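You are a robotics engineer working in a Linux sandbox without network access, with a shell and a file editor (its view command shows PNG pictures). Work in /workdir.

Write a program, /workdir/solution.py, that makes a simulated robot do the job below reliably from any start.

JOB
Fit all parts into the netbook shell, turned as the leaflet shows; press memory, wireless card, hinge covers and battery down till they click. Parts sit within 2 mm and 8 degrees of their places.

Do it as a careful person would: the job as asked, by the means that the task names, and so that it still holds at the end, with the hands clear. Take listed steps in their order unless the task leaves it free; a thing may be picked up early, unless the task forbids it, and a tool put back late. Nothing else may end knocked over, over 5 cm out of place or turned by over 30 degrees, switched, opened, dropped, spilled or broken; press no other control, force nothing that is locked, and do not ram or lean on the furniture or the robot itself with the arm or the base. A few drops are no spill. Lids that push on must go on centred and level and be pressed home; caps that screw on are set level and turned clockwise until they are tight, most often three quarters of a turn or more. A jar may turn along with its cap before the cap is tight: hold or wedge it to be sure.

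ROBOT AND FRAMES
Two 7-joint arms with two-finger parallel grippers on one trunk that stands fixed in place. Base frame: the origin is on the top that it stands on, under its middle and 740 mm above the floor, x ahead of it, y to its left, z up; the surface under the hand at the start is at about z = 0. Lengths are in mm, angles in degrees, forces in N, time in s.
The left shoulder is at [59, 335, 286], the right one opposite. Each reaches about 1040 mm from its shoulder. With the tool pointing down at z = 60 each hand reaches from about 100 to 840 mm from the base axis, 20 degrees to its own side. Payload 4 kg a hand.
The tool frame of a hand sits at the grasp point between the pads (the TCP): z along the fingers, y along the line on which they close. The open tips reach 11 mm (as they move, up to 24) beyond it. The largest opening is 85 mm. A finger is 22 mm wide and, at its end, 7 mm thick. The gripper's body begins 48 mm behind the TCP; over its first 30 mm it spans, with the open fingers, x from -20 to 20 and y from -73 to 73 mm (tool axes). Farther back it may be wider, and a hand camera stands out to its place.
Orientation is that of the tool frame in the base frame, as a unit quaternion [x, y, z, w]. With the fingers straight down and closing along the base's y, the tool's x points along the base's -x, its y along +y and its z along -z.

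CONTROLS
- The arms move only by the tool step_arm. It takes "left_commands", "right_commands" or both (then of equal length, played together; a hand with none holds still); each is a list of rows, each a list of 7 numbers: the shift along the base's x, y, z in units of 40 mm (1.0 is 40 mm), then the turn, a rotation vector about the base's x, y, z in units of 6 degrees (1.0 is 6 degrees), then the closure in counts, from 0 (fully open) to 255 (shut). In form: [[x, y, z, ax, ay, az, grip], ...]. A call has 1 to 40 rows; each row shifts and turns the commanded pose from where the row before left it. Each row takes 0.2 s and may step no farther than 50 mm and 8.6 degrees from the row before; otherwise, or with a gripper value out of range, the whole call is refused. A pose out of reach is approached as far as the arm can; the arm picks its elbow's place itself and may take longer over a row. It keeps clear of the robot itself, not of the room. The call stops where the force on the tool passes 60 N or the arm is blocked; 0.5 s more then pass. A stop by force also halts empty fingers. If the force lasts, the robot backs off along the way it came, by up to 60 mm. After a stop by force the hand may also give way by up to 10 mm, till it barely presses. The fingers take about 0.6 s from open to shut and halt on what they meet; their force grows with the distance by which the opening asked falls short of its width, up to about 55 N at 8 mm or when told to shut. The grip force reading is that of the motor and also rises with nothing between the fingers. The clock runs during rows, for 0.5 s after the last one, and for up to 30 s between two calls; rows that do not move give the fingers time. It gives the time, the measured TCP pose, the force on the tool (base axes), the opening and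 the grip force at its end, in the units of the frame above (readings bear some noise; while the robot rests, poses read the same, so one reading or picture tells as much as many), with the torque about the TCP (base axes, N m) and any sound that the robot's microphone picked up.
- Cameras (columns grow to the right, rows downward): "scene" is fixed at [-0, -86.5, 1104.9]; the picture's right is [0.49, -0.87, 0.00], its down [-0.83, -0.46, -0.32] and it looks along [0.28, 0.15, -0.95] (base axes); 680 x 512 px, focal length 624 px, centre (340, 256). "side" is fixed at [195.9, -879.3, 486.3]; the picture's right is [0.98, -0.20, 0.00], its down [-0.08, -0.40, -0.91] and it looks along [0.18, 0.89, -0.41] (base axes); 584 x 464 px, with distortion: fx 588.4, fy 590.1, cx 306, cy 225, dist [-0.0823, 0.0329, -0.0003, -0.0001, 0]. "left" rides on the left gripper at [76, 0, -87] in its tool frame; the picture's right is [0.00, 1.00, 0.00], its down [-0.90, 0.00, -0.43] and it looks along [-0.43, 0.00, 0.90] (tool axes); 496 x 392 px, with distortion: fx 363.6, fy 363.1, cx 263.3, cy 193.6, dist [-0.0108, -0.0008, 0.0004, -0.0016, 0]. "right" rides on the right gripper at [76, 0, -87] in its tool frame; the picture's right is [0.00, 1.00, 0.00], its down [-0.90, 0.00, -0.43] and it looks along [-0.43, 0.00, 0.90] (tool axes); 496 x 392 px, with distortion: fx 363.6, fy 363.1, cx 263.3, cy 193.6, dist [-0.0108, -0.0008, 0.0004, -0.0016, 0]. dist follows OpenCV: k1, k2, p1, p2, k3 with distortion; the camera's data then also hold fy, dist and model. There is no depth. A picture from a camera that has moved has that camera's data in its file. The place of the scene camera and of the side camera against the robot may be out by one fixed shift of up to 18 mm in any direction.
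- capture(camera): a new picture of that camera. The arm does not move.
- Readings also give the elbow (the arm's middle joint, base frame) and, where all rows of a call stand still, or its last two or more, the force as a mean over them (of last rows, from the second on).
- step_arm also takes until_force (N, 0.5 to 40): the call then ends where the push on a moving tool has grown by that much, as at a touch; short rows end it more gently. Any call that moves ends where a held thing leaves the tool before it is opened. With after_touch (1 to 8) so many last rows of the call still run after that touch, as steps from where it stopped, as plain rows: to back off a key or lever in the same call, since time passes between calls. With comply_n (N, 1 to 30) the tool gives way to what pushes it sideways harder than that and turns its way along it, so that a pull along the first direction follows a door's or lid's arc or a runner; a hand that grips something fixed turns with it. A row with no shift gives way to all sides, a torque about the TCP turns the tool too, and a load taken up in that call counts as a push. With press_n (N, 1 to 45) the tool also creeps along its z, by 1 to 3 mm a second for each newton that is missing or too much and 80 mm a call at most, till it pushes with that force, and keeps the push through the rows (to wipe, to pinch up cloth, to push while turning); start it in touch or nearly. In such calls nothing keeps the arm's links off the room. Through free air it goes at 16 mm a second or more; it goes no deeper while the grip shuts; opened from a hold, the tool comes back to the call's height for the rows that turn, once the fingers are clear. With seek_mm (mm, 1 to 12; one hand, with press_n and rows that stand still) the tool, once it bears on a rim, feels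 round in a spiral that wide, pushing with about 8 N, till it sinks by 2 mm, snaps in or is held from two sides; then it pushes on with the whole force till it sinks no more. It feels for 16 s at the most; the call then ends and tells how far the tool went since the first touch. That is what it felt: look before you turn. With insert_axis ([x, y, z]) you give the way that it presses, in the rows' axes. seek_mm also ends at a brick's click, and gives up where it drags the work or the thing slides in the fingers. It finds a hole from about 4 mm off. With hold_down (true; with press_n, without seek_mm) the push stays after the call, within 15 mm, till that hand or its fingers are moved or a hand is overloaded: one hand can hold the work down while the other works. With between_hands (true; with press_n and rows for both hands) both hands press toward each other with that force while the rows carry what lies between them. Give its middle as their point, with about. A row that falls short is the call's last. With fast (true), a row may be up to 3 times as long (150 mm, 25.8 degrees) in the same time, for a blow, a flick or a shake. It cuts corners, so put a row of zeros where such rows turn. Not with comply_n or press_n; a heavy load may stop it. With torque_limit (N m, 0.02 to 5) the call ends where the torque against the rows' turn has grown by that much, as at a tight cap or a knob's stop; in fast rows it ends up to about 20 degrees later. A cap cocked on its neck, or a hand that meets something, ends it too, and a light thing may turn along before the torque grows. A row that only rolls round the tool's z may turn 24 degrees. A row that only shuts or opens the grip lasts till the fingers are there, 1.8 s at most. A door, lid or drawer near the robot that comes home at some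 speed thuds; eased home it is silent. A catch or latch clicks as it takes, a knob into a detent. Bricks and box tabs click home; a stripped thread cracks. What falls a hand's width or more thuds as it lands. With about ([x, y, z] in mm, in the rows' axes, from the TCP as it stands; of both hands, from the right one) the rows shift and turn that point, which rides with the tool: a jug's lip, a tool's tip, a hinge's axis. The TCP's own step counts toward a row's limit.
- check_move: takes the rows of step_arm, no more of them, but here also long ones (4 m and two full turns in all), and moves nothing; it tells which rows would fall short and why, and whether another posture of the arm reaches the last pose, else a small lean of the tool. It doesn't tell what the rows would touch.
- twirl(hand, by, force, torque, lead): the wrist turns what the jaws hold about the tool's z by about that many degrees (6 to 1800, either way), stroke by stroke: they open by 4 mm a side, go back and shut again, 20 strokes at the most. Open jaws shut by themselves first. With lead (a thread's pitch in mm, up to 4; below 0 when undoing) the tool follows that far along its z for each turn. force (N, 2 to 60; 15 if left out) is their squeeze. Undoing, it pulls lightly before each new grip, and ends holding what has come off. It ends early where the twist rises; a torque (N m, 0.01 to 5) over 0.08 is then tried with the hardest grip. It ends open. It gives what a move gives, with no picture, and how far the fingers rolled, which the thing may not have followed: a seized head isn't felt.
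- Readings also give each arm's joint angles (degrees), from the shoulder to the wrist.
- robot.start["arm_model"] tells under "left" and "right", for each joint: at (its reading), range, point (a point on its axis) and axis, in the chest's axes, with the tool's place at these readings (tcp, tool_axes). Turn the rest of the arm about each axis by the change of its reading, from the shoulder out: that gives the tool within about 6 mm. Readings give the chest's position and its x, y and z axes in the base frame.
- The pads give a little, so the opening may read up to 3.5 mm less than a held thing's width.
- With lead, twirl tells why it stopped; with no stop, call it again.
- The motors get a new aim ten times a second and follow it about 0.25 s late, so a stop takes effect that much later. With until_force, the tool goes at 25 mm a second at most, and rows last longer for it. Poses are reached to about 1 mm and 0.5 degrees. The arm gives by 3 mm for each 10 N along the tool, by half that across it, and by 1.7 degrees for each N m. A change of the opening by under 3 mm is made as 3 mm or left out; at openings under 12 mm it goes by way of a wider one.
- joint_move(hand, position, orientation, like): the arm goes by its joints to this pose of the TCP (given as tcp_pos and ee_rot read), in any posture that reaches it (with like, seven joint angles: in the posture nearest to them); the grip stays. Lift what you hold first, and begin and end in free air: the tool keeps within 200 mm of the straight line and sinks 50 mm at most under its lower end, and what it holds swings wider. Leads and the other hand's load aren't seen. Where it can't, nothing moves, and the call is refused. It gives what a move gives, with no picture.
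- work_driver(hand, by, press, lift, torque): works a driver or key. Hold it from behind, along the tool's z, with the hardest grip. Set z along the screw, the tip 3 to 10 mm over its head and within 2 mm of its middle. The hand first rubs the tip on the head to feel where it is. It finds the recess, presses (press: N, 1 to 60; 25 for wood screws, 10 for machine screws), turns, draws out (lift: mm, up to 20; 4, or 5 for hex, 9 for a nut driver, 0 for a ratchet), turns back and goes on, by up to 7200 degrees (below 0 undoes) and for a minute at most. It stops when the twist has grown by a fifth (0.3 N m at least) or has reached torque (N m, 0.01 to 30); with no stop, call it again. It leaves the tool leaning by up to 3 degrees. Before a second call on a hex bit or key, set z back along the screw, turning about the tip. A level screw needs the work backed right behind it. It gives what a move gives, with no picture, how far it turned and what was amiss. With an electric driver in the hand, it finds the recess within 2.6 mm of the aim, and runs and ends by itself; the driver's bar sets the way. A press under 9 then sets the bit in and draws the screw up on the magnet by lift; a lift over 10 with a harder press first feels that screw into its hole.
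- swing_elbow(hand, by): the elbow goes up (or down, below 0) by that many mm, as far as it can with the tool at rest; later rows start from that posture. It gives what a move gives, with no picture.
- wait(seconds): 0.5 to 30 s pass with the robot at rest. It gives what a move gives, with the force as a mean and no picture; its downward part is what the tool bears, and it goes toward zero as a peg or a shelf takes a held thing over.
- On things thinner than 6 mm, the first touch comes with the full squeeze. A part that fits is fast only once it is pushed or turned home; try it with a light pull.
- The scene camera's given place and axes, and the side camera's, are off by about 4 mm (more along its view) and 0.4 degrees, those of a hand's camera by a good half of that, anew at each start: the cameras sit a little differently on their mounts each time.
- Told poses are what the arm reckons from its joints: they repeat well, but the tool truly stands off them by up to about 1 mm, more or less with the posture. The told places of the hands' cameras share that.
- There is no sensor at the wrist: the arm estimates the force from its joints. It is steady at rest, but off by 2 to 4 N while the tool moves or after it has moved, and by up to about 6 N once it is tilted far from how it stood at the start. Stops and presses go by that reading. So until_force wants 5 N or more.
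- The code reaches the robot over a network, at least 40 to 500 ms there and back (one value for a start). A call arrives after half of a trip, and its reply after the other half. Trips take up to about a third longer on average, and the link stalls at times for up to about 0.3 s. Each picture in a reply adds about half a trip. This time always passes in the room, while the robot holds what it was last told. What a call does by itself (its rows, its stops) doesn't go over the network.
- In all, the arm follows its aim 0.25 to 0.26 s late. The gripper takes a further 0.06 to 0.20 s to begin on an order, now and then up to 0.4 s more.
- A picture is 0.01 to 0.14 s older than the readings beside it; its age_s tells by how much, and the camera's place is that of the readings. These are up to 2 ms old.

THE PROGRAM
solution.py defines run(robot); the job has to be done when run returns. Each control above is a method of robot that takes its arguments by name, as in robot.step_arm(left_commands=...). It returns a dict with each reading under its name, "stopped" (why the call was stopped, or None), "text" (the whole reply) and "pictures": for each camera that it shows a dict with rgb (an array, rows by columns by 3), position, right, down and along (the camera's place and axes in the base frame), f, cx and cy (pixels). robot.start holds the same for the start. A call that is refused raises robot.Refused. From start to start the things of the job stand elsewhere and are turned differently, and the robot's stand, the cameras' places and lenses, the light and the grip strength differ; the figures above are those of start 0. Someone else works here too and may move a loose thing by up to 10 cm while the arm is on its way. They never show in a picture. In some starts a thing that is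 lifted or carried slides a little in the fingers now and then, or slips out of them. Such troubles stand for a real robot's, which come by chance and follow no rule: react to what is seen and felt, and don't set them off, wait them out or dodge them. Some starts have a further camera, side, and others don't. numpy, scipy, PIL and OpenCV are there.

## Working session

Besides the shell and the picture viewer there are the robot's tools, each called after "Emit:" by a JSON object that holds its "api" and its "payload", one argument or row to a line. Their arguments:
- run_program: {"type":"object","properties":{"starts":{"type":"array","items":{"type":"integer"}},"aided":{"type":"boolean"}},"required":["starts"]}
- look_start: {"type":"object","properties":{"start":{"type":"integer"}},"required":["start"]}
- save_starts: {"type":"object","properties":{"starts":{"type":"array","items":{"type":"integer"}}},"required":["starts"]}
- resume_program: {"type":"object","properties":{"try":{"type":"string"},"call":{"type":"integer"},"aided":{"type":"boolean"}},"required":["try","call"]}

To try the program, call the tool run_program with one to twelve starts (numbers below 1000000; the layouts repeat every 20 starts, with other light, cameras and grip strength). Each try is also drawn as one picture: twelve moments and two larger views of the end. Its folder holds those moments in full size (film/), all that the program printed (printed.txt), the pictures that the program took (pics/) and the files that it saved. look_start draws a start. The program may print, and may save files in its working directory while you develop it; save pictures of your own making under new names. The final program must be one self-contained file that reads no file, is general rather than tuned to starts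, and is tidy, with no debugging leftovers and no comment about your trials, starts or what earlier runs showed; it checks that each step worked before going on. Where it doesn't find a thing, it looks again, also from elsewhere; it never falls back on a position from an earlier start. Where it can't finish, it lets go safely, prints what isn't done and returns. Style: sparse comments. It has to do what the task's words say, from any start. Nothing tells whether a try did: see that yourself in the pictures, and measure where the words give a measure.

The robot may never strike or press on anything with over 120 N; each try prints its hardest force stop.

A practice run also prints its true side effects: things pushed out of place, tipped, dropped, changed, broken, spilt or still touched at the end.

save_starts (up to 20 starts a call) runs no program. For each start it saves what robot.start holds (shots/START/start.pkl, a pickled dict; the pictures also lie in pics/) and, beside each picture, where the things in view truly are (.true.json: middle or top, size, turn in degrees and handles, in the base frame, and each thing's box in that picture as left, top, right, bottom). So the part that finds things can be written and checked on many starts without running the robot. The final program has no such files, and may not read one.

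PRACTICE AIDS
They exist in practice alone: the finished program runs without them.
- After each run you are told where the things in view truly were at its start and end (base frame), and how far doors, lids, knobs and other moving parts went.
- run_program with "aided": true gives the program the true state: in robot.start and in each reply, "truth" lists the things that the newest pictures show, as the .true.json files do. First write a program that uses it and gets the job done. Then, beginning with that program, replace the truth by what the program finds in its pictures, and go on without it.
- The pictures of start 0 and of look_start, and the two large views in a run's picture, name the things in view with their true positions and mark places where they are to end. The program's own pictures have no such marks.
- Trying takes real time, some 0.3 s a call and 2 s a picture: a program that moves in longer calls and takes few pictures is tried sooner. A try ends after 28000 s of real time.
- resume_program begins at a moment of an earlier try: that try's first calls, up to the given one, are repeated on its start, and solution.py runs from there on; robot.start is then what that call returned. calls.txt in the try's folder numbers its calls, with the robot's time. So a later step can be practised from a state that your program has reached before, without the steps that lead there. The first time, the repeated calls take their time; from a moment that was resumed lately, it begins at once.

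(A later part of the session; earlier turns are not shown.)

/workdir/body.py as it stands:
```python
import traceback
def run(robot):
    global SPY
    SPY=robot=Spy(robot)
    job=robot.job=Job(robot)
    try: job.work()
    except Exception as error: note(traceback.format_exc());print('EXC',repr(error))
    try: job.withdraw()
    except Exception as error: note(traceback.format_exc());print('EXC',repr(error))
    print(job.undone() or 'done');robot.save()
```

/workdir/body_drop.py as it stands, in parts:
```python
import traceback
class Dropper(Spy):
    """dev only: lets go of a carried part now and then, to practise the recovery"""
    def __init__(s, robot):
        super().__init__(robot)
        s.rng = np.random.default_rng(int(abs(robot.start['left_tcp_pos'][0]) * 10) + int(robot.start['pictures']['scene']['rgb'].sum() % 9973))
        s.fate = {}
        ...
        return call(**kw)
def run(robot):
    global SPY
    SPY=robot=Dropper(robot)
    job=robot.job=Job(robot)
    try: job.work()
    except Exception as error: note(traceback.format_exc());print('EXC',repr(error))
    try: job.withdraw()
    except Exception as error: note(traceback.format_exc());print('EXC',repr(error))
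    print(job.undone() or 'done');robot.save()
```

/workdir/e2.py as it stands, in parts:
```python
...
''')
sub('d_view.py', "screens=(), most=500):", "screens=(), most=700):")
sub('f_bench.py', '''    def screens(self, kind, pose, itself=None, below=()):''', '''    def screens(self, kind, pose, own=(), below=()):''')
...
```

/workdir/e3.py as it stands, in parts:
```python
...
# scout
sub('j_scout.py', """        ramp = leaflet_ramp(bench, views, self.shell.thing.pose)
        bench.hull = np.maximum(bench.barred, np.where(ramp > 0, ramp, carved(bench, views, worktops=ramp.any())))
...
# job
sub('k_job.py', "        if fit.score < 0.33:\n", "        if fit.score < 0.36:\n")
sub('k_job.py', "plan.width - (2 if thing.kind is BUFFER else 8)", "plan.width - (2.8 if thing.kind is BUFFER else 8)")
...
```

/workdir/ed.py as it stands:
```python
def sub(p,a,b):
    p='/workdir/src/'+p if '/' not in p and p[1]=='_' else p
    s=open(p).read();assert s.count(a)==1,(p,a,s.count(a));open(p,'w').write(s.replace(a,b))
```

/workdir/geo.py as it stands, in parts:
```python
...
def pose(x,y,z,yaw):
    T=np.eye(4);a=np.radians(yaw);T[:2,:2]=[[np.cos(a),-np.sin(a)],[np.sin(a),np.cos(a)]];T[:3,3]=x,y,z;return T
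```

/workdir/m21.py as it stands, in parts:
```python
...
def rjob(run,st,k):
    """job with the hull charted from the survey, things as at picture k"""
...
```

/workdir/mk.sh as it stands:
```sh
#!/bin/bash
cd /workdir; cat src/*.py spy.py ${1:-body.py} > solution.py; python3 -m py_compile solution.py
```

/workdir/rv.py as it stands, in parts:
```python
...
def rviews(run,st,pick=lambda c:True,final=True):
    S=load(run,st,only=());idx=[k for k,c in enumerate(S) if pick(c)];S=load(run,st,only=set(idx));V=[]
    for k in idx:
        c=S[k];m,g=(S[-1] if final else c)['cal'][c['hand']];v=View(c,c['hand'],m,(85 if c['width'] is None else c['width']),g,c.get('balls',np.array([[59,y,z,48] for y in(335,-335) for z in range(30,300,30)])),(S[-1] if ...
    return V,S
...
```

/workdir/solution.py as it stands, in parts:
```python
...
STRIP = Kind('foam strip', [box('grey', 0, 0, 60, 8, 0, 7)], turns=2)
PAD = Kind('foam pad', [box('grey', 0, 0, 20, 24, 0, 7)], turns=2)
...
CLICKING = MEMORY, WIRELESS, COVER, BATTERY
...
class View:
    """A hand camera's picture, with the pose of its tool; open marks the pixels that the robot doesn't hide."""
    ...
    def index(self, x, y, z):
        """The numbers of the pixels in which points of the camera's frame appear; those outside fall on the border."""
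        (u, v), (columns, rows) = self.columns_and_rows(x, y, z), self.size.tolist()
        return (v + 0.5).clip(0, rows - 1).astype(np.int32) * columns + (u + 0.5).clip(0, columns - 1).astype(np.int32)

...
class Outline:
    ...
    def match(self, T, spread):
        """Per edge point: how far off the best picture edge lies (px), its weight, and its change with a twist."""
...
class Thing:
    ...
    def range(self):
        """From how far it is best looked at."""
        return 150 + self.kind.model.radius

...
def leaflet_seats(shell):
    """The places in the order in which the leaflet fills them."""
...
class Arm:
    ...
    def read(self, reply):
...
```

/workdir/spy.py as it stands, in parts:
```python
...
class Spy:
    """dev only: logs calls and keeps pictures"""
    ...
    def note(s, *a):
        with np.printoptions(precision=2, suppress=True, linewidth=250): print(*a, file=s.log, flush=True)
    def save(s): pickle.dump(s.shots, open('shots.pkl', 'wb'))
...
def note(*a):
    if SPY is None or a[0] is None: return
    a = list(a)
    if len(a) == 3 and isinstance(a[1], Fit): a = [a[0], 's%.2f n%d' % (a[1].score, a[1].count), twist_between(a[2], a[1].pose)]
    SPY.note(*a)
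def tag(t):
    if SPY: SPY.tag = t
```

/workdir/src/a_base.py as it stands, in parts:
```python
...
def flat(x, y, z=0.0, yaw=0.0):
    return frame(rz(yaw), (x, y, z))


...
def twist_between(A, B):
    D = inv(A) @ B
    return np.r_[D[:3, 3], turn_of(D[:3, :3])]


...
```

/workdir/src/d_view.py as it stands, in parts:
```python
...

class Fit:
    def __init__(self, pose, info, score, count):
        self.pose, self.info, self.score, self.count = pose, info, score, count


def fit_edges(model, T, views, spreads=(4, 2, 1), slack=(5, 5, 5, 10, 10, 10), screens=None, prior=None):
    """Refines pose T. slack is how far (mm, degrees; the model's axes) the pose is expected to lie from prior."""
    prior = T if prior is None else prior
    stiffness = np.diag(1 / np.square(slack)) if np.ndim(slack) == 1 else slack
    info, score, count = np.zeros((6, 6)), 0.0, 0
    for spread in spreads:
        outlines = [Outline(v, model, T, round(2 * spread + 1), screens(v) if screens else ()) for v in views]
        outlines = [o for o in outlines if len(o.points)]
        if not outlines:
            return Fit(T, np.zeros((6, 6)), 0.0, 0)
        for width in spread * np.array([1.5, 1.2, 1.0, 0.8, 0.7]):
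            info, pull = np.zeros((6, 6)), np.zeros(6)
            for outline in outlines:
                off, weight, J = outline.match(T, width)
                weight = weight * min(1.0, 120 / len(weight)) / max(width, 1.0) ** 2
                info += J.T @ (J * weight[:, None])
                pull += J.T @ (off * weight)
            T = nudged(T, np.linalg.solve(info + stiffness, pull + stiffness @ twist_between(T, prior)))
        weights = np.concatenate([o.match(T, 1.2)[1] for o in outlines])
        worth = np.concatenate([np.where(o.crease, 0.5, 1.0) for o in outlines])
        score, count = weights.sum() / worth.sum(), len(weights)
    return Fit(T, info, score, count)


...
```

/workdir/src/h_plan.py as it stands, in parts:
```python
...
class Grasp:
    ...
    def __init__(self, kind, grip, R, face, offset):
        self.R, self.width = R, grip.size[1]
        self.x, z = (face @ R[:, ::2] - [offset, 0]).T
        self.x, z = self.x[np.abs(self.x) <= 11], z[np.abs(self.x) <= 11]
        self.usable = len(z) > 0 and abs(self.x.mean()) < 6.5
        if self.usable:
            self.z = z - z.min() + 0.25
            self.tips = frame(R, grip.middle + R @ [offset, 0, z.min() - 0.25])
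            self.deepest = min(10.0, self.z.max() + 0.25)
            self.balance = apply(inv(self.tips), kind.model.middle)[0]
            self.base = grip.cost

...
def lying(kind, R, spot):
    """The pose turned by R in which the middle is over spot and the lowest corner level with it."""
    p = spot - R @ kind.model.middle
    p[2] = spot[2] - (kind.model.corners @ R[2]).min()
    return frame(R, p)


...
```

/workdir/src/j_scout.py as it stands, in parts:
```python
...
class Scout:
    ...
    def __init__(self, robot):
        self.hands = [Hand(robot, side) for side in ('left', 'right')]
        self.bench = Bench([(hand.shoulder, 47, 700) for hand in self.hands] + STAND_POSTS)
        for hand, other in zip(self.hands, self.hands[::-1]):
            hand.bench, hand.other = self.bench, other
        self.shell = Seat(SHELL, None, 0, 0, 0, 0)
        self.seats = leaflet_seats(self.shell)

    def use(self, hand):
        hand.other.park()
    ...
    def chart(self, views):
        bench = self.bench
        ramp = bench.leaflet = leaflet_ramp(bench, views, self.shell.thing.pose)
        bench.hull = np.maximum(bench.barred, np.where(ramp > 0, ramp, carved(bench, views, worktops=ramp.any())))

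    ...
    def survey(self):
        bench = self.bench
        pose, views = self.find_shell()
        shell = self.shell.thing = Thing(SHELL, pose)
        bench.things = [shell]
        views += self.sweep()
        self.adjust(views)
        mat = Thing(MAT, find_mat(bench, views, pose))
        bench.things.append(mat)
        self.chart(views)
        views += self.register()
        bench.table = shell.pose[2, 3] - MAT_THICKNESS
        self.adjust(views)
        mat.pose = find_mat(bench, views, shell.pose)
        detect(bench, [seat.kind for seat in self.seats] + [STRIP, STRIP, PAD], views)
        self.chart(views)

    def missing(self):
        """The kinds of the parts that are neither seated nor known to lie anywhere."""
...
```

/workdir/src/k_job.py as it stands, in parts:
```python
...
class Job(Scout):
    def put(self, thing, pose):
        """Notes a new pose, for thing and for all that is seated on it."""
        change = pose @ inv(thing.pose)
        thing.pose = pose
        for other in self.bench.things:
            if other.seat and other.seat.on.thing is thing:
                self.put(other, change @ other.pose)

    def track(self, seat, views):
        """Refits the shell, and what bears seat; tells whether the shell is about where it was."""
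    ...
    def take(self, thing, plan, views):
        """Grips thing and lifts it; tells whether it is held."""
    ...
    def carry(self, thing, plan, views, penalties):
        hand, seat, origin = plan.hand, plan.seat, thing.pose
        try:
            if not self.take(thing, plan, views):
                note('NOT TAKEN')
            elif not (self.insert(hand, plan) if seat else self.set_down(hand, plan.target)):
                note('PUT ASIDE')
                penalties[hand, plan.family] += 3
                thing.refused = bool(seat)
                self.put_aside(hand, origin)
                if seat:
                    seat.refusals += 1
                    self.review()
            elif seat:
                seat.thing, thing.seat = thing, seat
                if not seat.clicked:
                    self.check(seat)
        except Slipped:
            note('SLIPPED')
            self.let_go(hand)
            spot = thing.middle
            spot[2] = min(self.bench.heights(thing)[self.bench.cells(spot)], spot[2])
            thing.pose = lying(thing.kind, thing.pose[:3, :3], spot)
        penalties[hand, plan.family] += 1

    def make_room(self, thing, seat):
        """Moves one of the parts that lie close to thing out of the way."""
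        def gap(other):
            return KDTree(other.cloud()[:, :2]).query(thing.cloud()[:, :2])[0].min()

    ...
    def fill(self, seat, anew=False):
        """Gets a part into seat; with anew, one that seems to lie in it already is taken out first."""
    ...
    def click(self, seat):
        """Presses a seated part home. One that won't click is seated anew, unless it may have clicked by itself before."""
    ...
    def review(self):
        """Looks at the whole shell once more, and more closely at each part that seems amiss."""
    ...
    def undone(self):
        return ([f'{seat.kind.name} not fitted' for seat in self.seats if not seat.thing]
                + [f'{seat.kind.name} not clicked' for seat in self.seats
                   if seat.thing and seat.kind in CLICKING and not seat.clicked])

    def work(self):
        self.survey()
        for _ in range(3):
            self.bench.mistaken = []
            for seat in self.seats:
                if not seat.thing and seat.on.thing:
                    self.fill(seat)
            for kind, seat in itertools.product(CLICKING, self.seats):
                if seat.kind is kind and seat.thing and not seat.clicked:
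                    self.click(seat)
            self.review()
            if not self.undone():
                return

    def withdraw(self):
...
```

```bash
cd /workdir && cat src/g_arm.py
```

```text
# ---------------------------------------------------------------- the arms

CRUISE = 44.0
CAMERA_STAND = np.array([[0.28 * (105 - z), 0, z, 25] for z in range(105, 800, 40)] + [[0, 0, z, 110] for z in (800, 950)])
STAND_POSTS = [((0, 0), 48, 125), ((-60, 0), 60, 400)] + [((x, y), 16, 110) for x in (45, 62) for y in (-13, 13)]
HAND_BALLS = np.array([[0, 0, -40, 75], [66, 0, -110, 60], [0, 0, -150, 55], [0, 0, -205, 55], [0, 0, -260, 55]])
SHARES = np.linspace(0, 1, 9)[1:, None]
Posture = collections.namedtuple('Posture', 'span bearing aside bend winding elbow wrist')


class Slipped(Exception):
    """The held thing has left the fingers."""


def tool_turn(yaw, pitch=0.0):
    """Fingers down, turned by yaw; pitch leans the tool so that its camera looks more nearly straight down."""
    return rz(yaw) @ turn([0, pitch, 0]) @ DOWN


def yaw_and_lean(T):
    R = T[:3, :3] @ DOWN
    yaw = yaw_of(R)
    return yaw, turn_of(R @ rz(-yaw))


def lean_of(T):
    return 180 - tilt_of(T)


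def backed(T, distance):
    return shifted(T, -distance * T[:3, 2])


def link_balls(shoulder, elbow, wrist):
    """Balls, as rows of middle and radius, that fill the upper arm and the forearm."""
    return np.c_[np.vstack([shoulder + SHARES * (elbow - shoulder), elbow + SHARES * (wrist - elbow)]), np.full(16, 52)]


def gap_between(a, b):
    return (np.linalg.norm(a[:, None, :3] - b[:, :3], axis=2) - a[:, 3:] - b[:, 3]).min()


class Chain:
    """An arm's joints. The robot follows a pose with the least motion of them, and so does this model."""

    def __init__(self, start, side):
        model = start['arm_model'][side]
        chest = frame(np.array(start['chest axes']).T, start['chest position'])
        self.points, self.axes = apply(chest, model['point']), unit(model['axis']) @ chest[:3, :3].T
        self.tool = chest @ frame(Rotation.from_matrix(np.array(model['tool_axes']).T).as_matrix(), model['tcp'])
        self.zero, self.limits = np.array(model['at'], float), np.array(model['range'], float)
        self.limits += [[5, -5], [3, -3], [5, -5], [8, -1], [35, -35], [0, -2], [4, -4]]
        self.limits[5, 0] = 10

    def place(self, joints):
        """A point on each joint's axis, that axis, and the tool's pose."""
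        R, p, points, axes = np.eye(3), np.zeros(3), [], []
        for point, axis, angle in zip(self.points, self.axes, joints - self.zero):
            points.append(R @ point + p)
            axes.append(R @ axis)
            R = R @ turn(angle * axis)
            p = points[-1] - R @ point
        return np.array(points), np.array(axes), frame(R, p) @ self.tool

    def follow(self, joints, T):
        for _ in range(2):
            points, axes, tool = self.place(joints)
            J = np.vstack([np.cross(axes, tool[:3, 3] - points).T / 300, axes.T])
            error = np.r_[(T - tool)[:3, 3] / 300, cv2.Rodrigues(T[:3, :3] @ tool[:3, :3].T)[0].ravel()]
            joints = joints + np.degrees(J.T @ np.linalg.solve(J @ J.T + 1e-4 * np.eye(6), error))
        return joints

    def balls(self, joints):
        points, _, tool = self.place(joints)
        return np.vstack([link_balls(*points[1::2]), np.c_[apply(tool, HAND_BALLS[:, :3]), HAND_BALLS[:, 3]]])

    def margins(self, joints, others):
        """What is left to each joint's ends, to the camera stand and to the other arm's balls."""
        balls = self.balls(joints)
        return np.r_[joints - self.limits[:, 0], self.limits[:, 1] - joints,
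                     gap_between(balls, CAMERA_STAND) / 3, (gap_between(balls, others) - 25) / 3]


class Arm:
    """Moves one arm. goal is the commanded pose, pose the measured one.
    shift leads from its camera's told places into the frame that both arms share, offset from its tool's."""

    def __init__(self, robot, side):
        self.robot, self.side = robot, side
        self.chain = Chain(robot.start, side)
        self.shoulder, elbow, wrist = self.chain.points[1::2]
        self.upper, self.fore = norm(elbow - self.shoulder), norm(wrist - elbow)
        self.wrist = norm(self.chain.tool[:3, 3] - wrist)
        self.outward = 1 if side == 'left' else -1
        self.other = None
        self.mount, self.gain = MOUNT, 1.0
        self.counts = 0
        self.shift, self.offset = np.zeros(3), np.zeros(3)
        self.snaps = 0
        self.read(robot.start)
        self.goal = self.pose

    def read(self, reply):
        R = Rotation.from_quat(reply[self.side + '_ee_rot']).as_matrix()
        self.pose = frame(R, reply[self.side + '_tcp_pos'] + self.offset)
        self.force = np.array(reply[self.side + '_force'], float)
        self.width = float(reply[self.side + '_grip_width'])
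        self.squeeze = float(reply[self.side + '_finger_force'])
        self.joints = np.array(reply[self.side + '_joint angles'], float)
        self.elbow = np.array(reply[self.side + '_elbow'], float)
        self.snaps += 'snap' in reply.get('text', '')

    def shift_frame(self, shift):
        self.shift, self.offset = self.shift + shift, self.offset + shift
        self.pose, self.goal = shifted(self.pose, shift), shifted(self.goal, shift)

    def posture(self, T):
        """With the elbow up: the span from shoulder to wrist, its bearing, the last three joints' angles, and the elbow."""
        v = T[:3, 3] - self.wrist * T[:3, 2] - self.shoulder
        span, bearing = norm(v), math.atan2(v[1], v[0])
        d = min(max(span, 150.0), self.upper + self.fore - 1)
        slope = math.asin(v[2] / span) - math.acos((self.fore ** 2 + d ** 2 - self.upper ** 2) / (2 * self.fore * d))
        cb, sb, cs, ss = math.cos(bearing), math.sin(bearing), math.cos(slope), math.sin(slope)
        forearm = np.array([[-ss * cb, -ss * sb, cs], [sb, -cb, 0], [cs * cb, cs * sb, ss]])
        M = forearm @ T[:3, :3]
        aside = math.degrees(math.atan2(-M[1, 2], -M[0, 2]))
        return Posture(span, math.degrees(bearing), aside, tilt_of(M), wrap(aside - yaw_of(M)),
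                       self.shoulder + v - self.fore * forearm[2], self.shoulder + v)

    def strain(self, T):
        """0 for a comfortable pose, infinite for one out of reach."""
        p = self.posture(T)
        if not (252 < p.span < self.upper + self.fore - 12 and 15 < p.bend < 112 and abs(p.aside) < 115
                and abs(p.winding) < 163 and abs(p.bearing) < 140
                and gap_between(link_balls(self.shoulder, p.elbow, p.wrist), CAMERA_STAND) > 10):
            return math.inf
        return (max(0, p.span - 640) + max(0, 330 - p.span) + max(0, abs(p.winding) - 115) + 3 * max(0, 28 - p.bend)
                + max(0, abs(p.aside) - 70)) / 30

    def path(self, A, B, winding, step):
        """Poses from A to B, swinging round the shoulder and turning the way that the last joint allows."""
        (yaw_a, lean_a), (yaw_b, lean_b) = yaw_and_lean(A), yaw_and_lean(B)
        first, last = self.posture(A), self.posture(B)
        begin, end = winding + wrap(first.winding - winding), last.winding
        if abs(wrap(yaw_b - yaw_a)) < 15 and abs(wrap(end - begin)) < 25:
            end = begin + wrap(end - begin)
        change = (end - last.aside + last.bearing) - (begin - first.aside + first.bearing)
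        change += wrap(yaw_b - yaw_a - change)
        a, b = A[:3, 3], B[:3, 3]
        za, zb = (complex(*(p - self.shoulder)[:2]) for p in (a, b))
        sweep = np.angle(zb) - np.angle(za)
        swing = math.degrees(sweep) if abs(sweep) >= 0.3 else 0.0
        lean_b = rz(-swing) @ lean_b
        length = norm([sweep * max(abs(za), abs(zb)), abs(zb) - abs(za), (b - a)[2]]) if swing else norm(b - a)
        angle = abs(change) + norm(lean_b - lean_a) + abs(sweep) * max(norm(lean_a), norm(lean_b))
        n = max(1, math.ceil(length / step), math.ceil(angle / 8))
        poses = []
        for s in np.arange(1, n + 1) / n:
            p = a + s * (b - a)
            if swing:
                z = (abs(za) + s * (abs(zb) - abs(za))) * np.exp(1j * (np.angle(za) + s * sweep))
                p[:2] = self.shoulder[:2] + [z.real, z.imag]
            poses.append(frame(turn(rz(s * swing) @ (lean_a + s * (lean_b - lean_a))) @ tool_turn(yaw_a + s * change), p))
        return poses, end

    def legs(self, stops, step=45.0):
        legs, last, winding = [], self.goal, -self.joints[6] * self.outward
        for stop in stops:
            leg, winding = self.path(last, stop, winding, step)
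            legs.append(leg)
            last = stop
        return legs

    def rows(self, poses):
        return [[float(x) for x in np.r_[(B[:3, 3] - A[:3, 3]) / 40, turn_of(B[:3, :3] @ A[:3, :3].T) / 6]] + [self.counts]
                for A, B in zip([self.goal] + poses, poses)]

    def foresees(self, stops):
        """Whether the way through these poses leaves every margin, or makes none worse that is used up already."""
        joints, others = self.joints, self.other.chain.balls(self.other.joints)[4:]
        least = np.minimum(0, self.chain.margins(joints, others) - 2)
        for T in sum(self.legs(stops), []):
            joints = self.chain.follow(joints, T)
            if (self.chain.margins(joints, others) < least).any():
                return False
        return True

    def can(self, stops):
        """Asks the robot whether it could go through these poses."""
        legs = self.legs(stops)
        for stride in (1, 2, 3, 5, 8):
            poses = [T for leg in legs for T in leg[::-stride][::-1]]
            if len(poses) <= 40:
                break
        try:
            reply = self.robot.check_move(**{self.side + '_commands': self.rows(poses)})
        except self.robot.Refused:
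            return False
        return 'fall short' not in reply['text']

    def send(self, rows, **options):
        reply = self.robot.step_arm(**{self.side + '_commands': rows}, **options)
        self.read(reply)
        return reply['stopped']

    def still(self, n):
        return [[0.0] * 6 + [self.counts]] * n

    def move(self, *stops, rest=1, step=45.0, **options):
        """Goes through these poses, halting briefly at each; tells whether nothing stopped it."""
        poses = [T for leg in self.legs(stops, step) for T in leg + leg[-1:] * (len(leg) > 1)]
        rows = self.rows(poses) + self.still(rest)
        for k in range(0, len(rows), 40):
            if self.send(rows[k:k + 40], **options):
                self.goal = self.pose
                return False
        self.goal = stops[-1]
        return True

    def command_for(self, T):
        """The command that brings the tool to T, if it stands off its command as it does now."""
        return frame(T[:3, :3] @ self.pose[:3, :3].T @ self.goal[:3, :3], T[:3, 3] + self.goal[:3, 3] - self.pose[:3, 3])

    def home_in(self, T, share=1.0):
        """Comes to T always from the same side, so that the joints' friction leaves the same error each time."""
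        T = self.command_for(nudged(self.pose, share * twist_between(self.pose, T)))
        above = backed(T, 5)
        return self.move(nudged(above, [1.2, 1.2, 0, 0, 0, 0.8]), above, backed(T, 2), T, until_force=12)

    def approach(self, T, way):
        """Comes gently to T, the last bit along this way; tells whether it met nothing."""
        return self.move(self.command_for(shifted(T, -6 * way)), self.command_for(T), step=5, until_force=12)

    def feel(self, T, way, force):
        """Goes this way until it is level with T or a touch has halted it twice in one place; returns what is left to go."""
        left = (T - self.pose)[:3, 3] @ way
        for _ in range(4):
            arrived = self.move(shifted(self.goal, left * way), step=2.5, until_force=force)
            before, left = left, (T - self.pose)[:3, 3] @ way
            if abs(left) < 0.35 or before - left < 0.6 or (arrived and left > 1):
                break
        return left

    def seek(self, force):
        """Feels round for the way down, bearing lightly on the rim."""
        self.send(self.still(3), press_n=force, seek_mm=2.5, insert_axis=[0, 0, -1])
        self.goal = self.pose

    def open_to(self, width):
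        self.counts = int(np.clip(round((85.2 - width) * 3), 0, 255))

    def jaws(self, width):
        self.open_to(width)
        self.send(self.still(1))
        self.send(self.still(1))

    def raise_elbow(self):
        way = unit(self.pose[:3, 3] - self.wrist * self.pose[:3, 2] - self.shoulder)
        out = self.elbow - self.shoulder
        out -= (out @ way) * way
        top = unit(UP - way[2] * way)
        if unit(out) @ top < 0.94 and norm(out) * top[2] - out[2] > 8:
            try:
                self.read(self.robot.swing_elbow(hand=self.side, by=float(norm(out) * top[2] - out[2])))
            except self.robot.Refused:
                pass

    def unwind(self):
        """Takes the usual posture, if the shoulder or the wrist is turned the other way round."""
        p = self.posture(self.pose)
        if max(abs(self.joints[2]), abs(self.joints[4]), abs(self.joints[0] + p.bearing * self.outward)) > 95:
            like = [-p.bearing * self.outward, 20, 0, 90, 0, p.bend, self.joints[6]]
            R = rz(-self.joints[6] * self.outward - p.winding) @ self.pose[:3, :3]
            try:
                self.read(self.robot.joint_move(hand=self.side, position=(self.pose[:3, 3] - self.offset).tolist(), like=like,
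                                                orientation=Rotation.from_matrix(R).as_quat().tolist()))
                self.goal = self.pose
            except self.robot.Refused:
                pass

    def look(self):
        trunks = [[*arm.shoulder[:2], z, 48] for arm in (self, self.other) for z in range(30, 300, 30)]
        balls = np.vstack([trunks, self.chain.balls(self.joints)[:16], self.other.chain.balls(self.other.joints)])
        picture = self.robot.capture(camera=self.side)['pictures'][self.side]
        view = View(picture, self.side, self.mount, self.width, self.gain, balls, self.shift)
        self.offset = self.offset + view.tool[:3, 3] - self.pose[:3, 3]
        self.pose = view.tool
        return view


class Hand(Arm):
    """An arm that knows the bench and what it holds.
    hold is the held thing's pose in the tool's frame as last seen, and grasped that pose as it should be."""

    def __init__(self, robot, side):
        super().__init__(robot, side)
        self.bench = None
        self.held, self.hold, self.grasped = None, None, None
        self.part_width, self.grip_width = 0.0, 0.0
        self.parked = False
        self.parking = list(itertools.product((70, 90, 50, 30, 10, -10, -25), (420, 350, 300)))

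    def send(self, rows, **options):
        stopped = super().send(rows, **options)
        if self.held and (self.width < self.grip_width - 3.5 or self.squeeze < 2 or 'left the tool' in (stopped or '')):
            self.goal = self.pose
            raise Slipped
        return stopped

    def look(self):
        view = super().look()
        if self.held:
            self.held.pose = view.tool @ self.hold
        return view

    def low_points(self):
        points = [fingers(round(w)).cloud for w in {self.width, max(0.0, 85.2 - self.counts / 3)}]
        if self.held:
            points.append(apply(self.hold, self.held.kind.model.edge_points[::3]))
        return np.vstack(points)

    def lifted(self, T, height=CRUISE):
        return raised(T, max(0.0, self.bench.table + height - apply(T, self.low_points())[:, 2].min()))

    def routes(self, B):
        """Ways to B as lists of stops, each with the legs on which the fingers have to be clear of everything."""
        A = self.goal
        yield [B], [0]
        first, last = self.posture(A), self.posture(B)
        bearings = (first.bearing + last.bearing) / 2, first.bearing, last.bearing, -30 * self.outward
        for height in (CRUISE, 110, 200, 330):
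            a, b = self.lifted(A, height), self.lifted(B, height)
            yield [a, b, B], [1]
            for radius, bearing in itertools.product((430, 520, 360, 300), bearings):
                spot = self.shoulder * [1, 1, 0] + rz(bearing) @ [radius, 0, max(a[2, 3], b[2, 3])]
                c, d = (self.lifted(frame(tool_turn(bearing + p.winding + 180), spot), height) for p in (first, last))
                yield [a, c, d, b, B], [1, 2, 3]

    def clears(self, heights, poses, points, may_escape=False):
        """Whether these points stay clear of the room; where they aren't at first, they may only get clearer."""
        room = self.bench.headroom(heights, poses, points)
        if may_escape or apply(poses[0], points)[:, 2].min() > UNSEEN:
            return (room >= np.minimum(2, np.maximum.accumulate(room) - 12)).all() and room[-1] > 0
        return room.min() > 4

    def travel(self, B):
        """Goes to B by a way that is clear of the room and in the arm's reach; tells whether it got there."""
        heights, low = self.bench.heights(self.held), self.low_points()
        refusals = 0
        for stops, open_legs in self.routes(B):
            legs = self.legs(stops, 20.0)
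            if not (self.clears(heights, sum((legs[k] for k in open_legs), []), low)
                    and self.clears(heights, [self.goal] + sum(legs, []), WRIST.cloud, True)):
                continue
            stops = [T for T, last in zip(stops, [self.goal] + stops) if np.abs(T - last).max() > 1e-3] or [B]
            if not self.foresees(stops):
                continue
            if self.can(stops):
                self.parked = False
                if not self.move(*stops):
                    self.move(raised(self.goal, 30))
                    return False
                self.raise_elbow()
                if norm(self.pose[:3, 3] - B[:3, 3]) > 2.5:
                    self.goal = self.pose
                return norm(self.pose[:3, 3] - B[:3, 3]) < 8
            refusals += 1
            if refusals == 12:
                break
        return False

    def viewpoints(self, point, distance, seen, side):
        """Poses that show point, best first: easy to reach, unlike the views seen, and from this side if one is given."""
        options, now = [], self.posture(self.goal).winding
        for yaw, pitch, far in itertools.product(range(0, 360, 20), (-14, 0, 20, 38), (1.0, 1.35, 1.9)):
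            R = tool_turn(yaw, pitch)
            way = R @ self.mount[:3, 2]
            T = frame(R, point - far * distance * way - R @ self.mount[:3, 3])
            cost = self.strain(T) + 6 * (far - 1) + abs(pitch) / 60 + abs(self.posture(T).winding - now) / 120
            for view in seen:
                cost += 5 * max(0.0, 1 - norm(way - unit(point - view.camera[:3, 3])) / 0.62)
            if side is not None:
                cost += 10 * (1 + way @ side)
            if cost < math.inf:
                options.append((cost, T, far * distance))
        heights, low = self.bench.heights(), self.low_points()
        for cost, T, far in sorted(options, key=lambda option: option[0]):
            sight = apply(self.mount, np.outer(np.arange(20, 30 if side is UP else far - 50, 8), UP))
            if self.bench.headroom(heights, [T], np.vstack([WRIST.cloud, low, sight]))[0] > 8:
                yield cost, T

    def glance(self, point, distance, seen=(), side=None):
        """A picture of point, or None if this hand can't get one."""
        if not self.held:
            self.open_to(85)
        for _, T in itertools.islice(self.viewpoints(point, distance, seen, side), 0, 12, 2):
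            if self.travel(T):
                return self.look()
        return None

    def peek(self, inward):
        """A picture from on high that is taken without reaching out any further, for a room that isn't known yet."""
        self.open_to(85)
        self.unwind()
        out = (self.pose[:3, 3] - self.wrist * self.pose[:3, 2] - self.shoulder) * [1, 1, 0]
        wrist = self.shoulder * [1, 1, 0] + unit(out) * min(380.0, norm(out)) + UP * (390 + self.wrist)
        yaw = math.degrees(math.atan2(out[1], out[0])) - inward * self.outward
        T = backed(frame(tool_turn(yaw, 12), wrist), -self.wrist)
        return self.look() if self.foresees([T]) and self.can([T]) and self.move(T) else None

    def park(self):
        """Out of the other arm's way: to the side if there is room, else drawn in."""
        self.open_to(85)
        for place in list(self.parking):
            if not self.parked:
                bearing, radius = place[0] * self.outward, place[1]
                T = frame(tool_turn(bearing + 180), self.shoulder * [1, 1, 0] + rz(bearing) @ [radius, 0, 345])
                self.parked = self.bench.headroom(self.bench.heights(), [T], WRIST.cloud)[0] > 10 and self.travel(T)
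                if self.parked:
                    self.parking.sort(key=lambda other: other[0] != place[0])
                    self.unwind()
```

```bash
cd /workdir && export OMP_NUM_THREADS=1 OPENBLAS_NUM_THREADS=1 && grep -l EXC runs/01[5678]*/printed.txt; python3 - <<'EOF'
from ed import sub
sub('k_job.py', """    def work(self):
        self.survey()
        for _ in range(3):
            self.bench.mistaken = []
            for seat in self.seats:
                if not seat.thing and seat.on.thing:
                    self.fill(seat)
            for kind, seat in itertools.product(CLICKING, self.seats):
                if seat.kind is kind and seat.thing and not seat.clicked:
                    self.click(seat)
            self.review()
            if not self.undone():
                return
""", '''    def work(self):
        """Goes through the leaflet once, doing whatever is still to do."""
        if not self.surveyed:
            self.survey()
        self.bench.mistaken = []
        for seat in self.seats:
            if not seat.thing and seat.on.thing:
                self.fill(seat)
        for kind, seat in itertools.product(CLICKING, self.seats):
            if seat.kind is kind and seat.thing and not seat.clicked:
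                self.click(seat)
        self.review()
''')
sub('j_scout.py', """        self.seats = leaflet_seats(self.shell)
""", """        self.seats = leaflet_seats(self.shell)
        self.surveyed = False
""")
sub('j_scout.py', """+ [STRIP, STRIP, PAD], views)
        self.chart(views)
""", """+ [STRIP, STRIP, PAD], views)
        self.chart(views)
        self.surveyed = True
""")
open('src/l_run.py','w').write('''

def run(robot):
    job = Job(robot)
    tag(job)
    for _ in range(3):
        for step in (job.work, job.withdraw):
            try:
                step()
            except Exception as trouble:
                note(traceback.format_exc())
                print('Held up:', repr(trouble))
        if not job.undone():
            print('All parts are fitted, and those that click are pressed home.')
            return
    print('Not done:', '; '.join(job.undone()))
''')
s=open('spy.py').read().replace("    if SPY: SPY.tag = t\n","    if SPY: setattr(SPY, 'job' if isinstance(t, Job) else 'tag', t)\n");open('spy.py','w').write(s)
open('body.py','w').write('''import traceback
real_run = run
def run(robot):
    global SPY
    SPY = Spy(robot); real_run(SPY); SPY.save()
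''')
s=open('body_drop.py').read();s=s[:s.index('def run(robot):')]+'''real_run = run
def run(robot):
    global SPY
    SPY = Dropper(robot); real_run(SPY); SPY.save()
''';open('body_drop.py','w').write(s)
open('final.py','w').write('''# builds the tidy file: python3 final.py [out]
import glob,re,sys,py_compile
out=sys.argv[1] if len(sys.argv)>1 else '/workdir/solution.py'
text=''.join(open(f).read() for f in sorted(glob.glob('/workdir/src/*.py')))
text=''.join(l for l in text.splitlines(True) if not re.match(r'\\s*(note|tag)\\(',l))
text=re.sub(r'\\n+(# -{20,})',r'\\n\\n\\n\\1',text)
open(out,'w').write(text);py_compile.compile(out,doraise=True)
''')
EOF
grep -n -B2 -A2 "NOT TAKEN" src/k_job.py; python3 -c "import pyflakes" ; python3 -c "import pylint"
```

```text
runs/017_start50/printed.txt
257-        try:
258-            if not self.take(thing, plan, views):
259:                note('NOT TAKEN')
260-            elif not (self.insert(hand, plan) if seat else self.set_down(hand, plan.target)):
261-                note('PUT ASIDE')Traceback (most recent call last):
  File "<string>", line 1, in <module>
    import pyflakes
ModuleNotFoundError: No module named 'pyflakes'
Traceback (most recent call last):
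  File "<string>", line 1, in <module>
    import pylint
ModuleNotFoundError: No module named 'pylint'
```

```bash
cd /workdir && export OMP_NUM_THREADS=1 OPENBLAS_NUM_THREADS=1 && python3 - <<'EOF'
from ed import sub
sub('k_job.py', """        try:
            if not self.take(thing, plan, views):
                note('NOT TAKEN')
            elif not (""", """        penalties[hand, plan.family] += 1
        try:
            if not self.take(thing, plan, views):
                note('NOT TAKEN')
                return
            if not (""")
sub('k_job.py', """            thing.pose = lying(thing.kind, thing.pose[:3, :3], spot)
        penalties[hand, plan.family] += 1
""", """            thing.pose = lying(thing.kind, thing.pose[:3, :3], spot)
""")
EOF
python3 final.py v/final_try.py && cat > lint.py <<'EOF'
# unused names in the tidy build
import ast,sys,re,collections
src=open(sys.argv[1]).read();tree=ast.parse(src)
loads=collections.Counter(n.id for n in ast.walk(tree) if isinstance(n,ast.Name) and isinstance(n.ctx,ast.Load))
attrs=collections.Counter(n.attr for n in ast.walk(tree) if isinstance(n,ast.Attribute) and isinstance(n.ctx,ast.Load))
import builtins
defined=set(dir(builtins))
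for n in ast.walk(tree):
    if isinstance(n,(ast.FunctionDef,ast.ClassDef)):
        defined.add(n.name)
        if not loads[n.name] and not attrs[n.name] and not n.name.startswith('__'): print('unused def',n.name)
    if isinstance(n,(ast.Import,ast.ImportFrom)):
        for a in n.names:
            defined.add(a.asname or a.name)
            if not loads[a.asname or a.name]: print('unused import',a.name)
    if isinstance(n,ast.Name) and isinstance(n.ctx,ast.Store): defined.add(n.id)
    if isinstance(n,ast.arg): defined.add(n.arg)
    if isinstance(n,ast.ExceptHandler) and n.name: defined.add(n.name)
    if isinstance(n,ast.Attribute) and isinstance(n.ctx,ast.Store) and not attrs[n.attr]: print('unused attr',n.attr,n.lineno)
    if isinstance(n,ast.FunctionDef):
        l={m.id for m in ast.walk(n) if isinstance(m,ast.Name) and isinstance(m.ctx,ast.Load)}
        for m in ast.walk(n):
            if isinstance(m,ast.Name) and isinstance(m.ctx,ast.Store) and m.id not in l and m.id!='_': print('unused local',n.name,m.id)
        for a in n.args.args:
            if a.arg not in l and a.arg!='self': print('unused arg',n.name,a.arg)
for n in tree.body:
    if isinstance(n,ast.Assign):
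        for m in ast.walk(n):
            if isinstance(m,ast.Name) and isinstance(m.ctx,ast.Store) and not loads[m.id]: print('unused global',m.id)
print('undefined',set(loads)-defined)
print('lines',src.count('\n'),'longest',max(map(len,src.split('\n'))),'over 130:',sum(len(l)>130 for l in src.split('\n')))
EOF
python3 lint.py v/final_try.py; python3 - <<'EOF'
from m21 import *
# likeliest still agrees on a review picture set
V,S=rviews(16,21,lambda c:c['tag']=='review');j,_,_=rjob(16,21,V[0].k)
p=j.shell.thing.pose.copy();j.put(j.shell.thing,p@flat(3,-2,0,1));t=time.time();print(j.track(j.shell,V[:4]),twist_between(p,j.shell.thing.pose),time.time()-t)
EOF
./mk.sh body_drop.py && rm -rf old/m19 && cp -r src old/m19 && free -m && df -h /workdir | tail -1
```

```text
unused local likeliest total
unused local likeliest total
unused def run
unused attr info 713
unused attr R 1343
undefined set()
lines 2485 longest 136 over 130: 5
True [ 0.17  0.05 -0.31 -0.04  0.04  0.05] 0.9866809844970703
               total        used        free      shared  buff/cache   available
Mem:            3984         408        3433          13         388        3576
Swap:              0           0           0
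/dev/vda        252G  7.5G   74G  10% /
```

```bash
cd /workdir && export OMP_NUM_THREADS=1 OPENBLAS_NUM_THREADS=1 && python3 - <<'EOF'
from ed import sub
sub('d_view.py', """class Fit:
    def __init__(self, pose, info, score, count):
        self.pose, self.info, self.score, self.count = pose, info, score, count
""", """Fit = collections.namedtuple('Fit', 'pose score count')
""")
sub('d_view.py', "    info, score, count = np.zeros((6, 6)), 0.0, 0\n", "")
sub('d_view.py', "return Fit(T, np.zeros((6, 6)), 0.0, 0)", "return Fit(T, 0.0, 0)")
sub('d_view.py', """        weights = np.concatenate([o.match(T, 1.2)[1] for o in outlines])
        worth = np.concatenate([np.where(o.crease, 0.5, 1.0) for o in outlines])
        score, count = weights.sum() / worth.sum(), len(weights)
    return Fit(T, info, score, count)
""", """    weights = np.concatenate([o.match(T, 1.2)[1] for o in outlines])
    worth = np.concatenate([np.where(o.crease, 0.5, 1.0) for o in outlines])
    return Fit(T, weights.sum() / worth.sum(), len(weights))
""")
sub('h_plan.py', "        self.R, self.width = R, grip.size[1]\n", "        self.width = grip.size[1]\n")
EOF
python3 c12.py | grep -v ' not ' | grep detect; ./mk.sh body_drop.py && rm -rf old/m19 && cp -r src old/m19
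```

```text
  detect [('hinge', array([412.7, -87.5,  23. ]), 11)] 2.2
  detect [('hinge', array([412.7, -86.9,  24.3]), 11)] 1.9
  detect [('hinge', array([403.3,  47.2,  23.7]), 7)] 2.3
  detect [('hinge', array([407.1,  47.7,  12.6]), 129)] 1.6
  detect [('flash drive', array([ 400.8, -192.8,   23.6]), 10)] 1.8
  detect [('flash drive', array([ 401. , -192.7,   23.5]), 9)] 2.2
```

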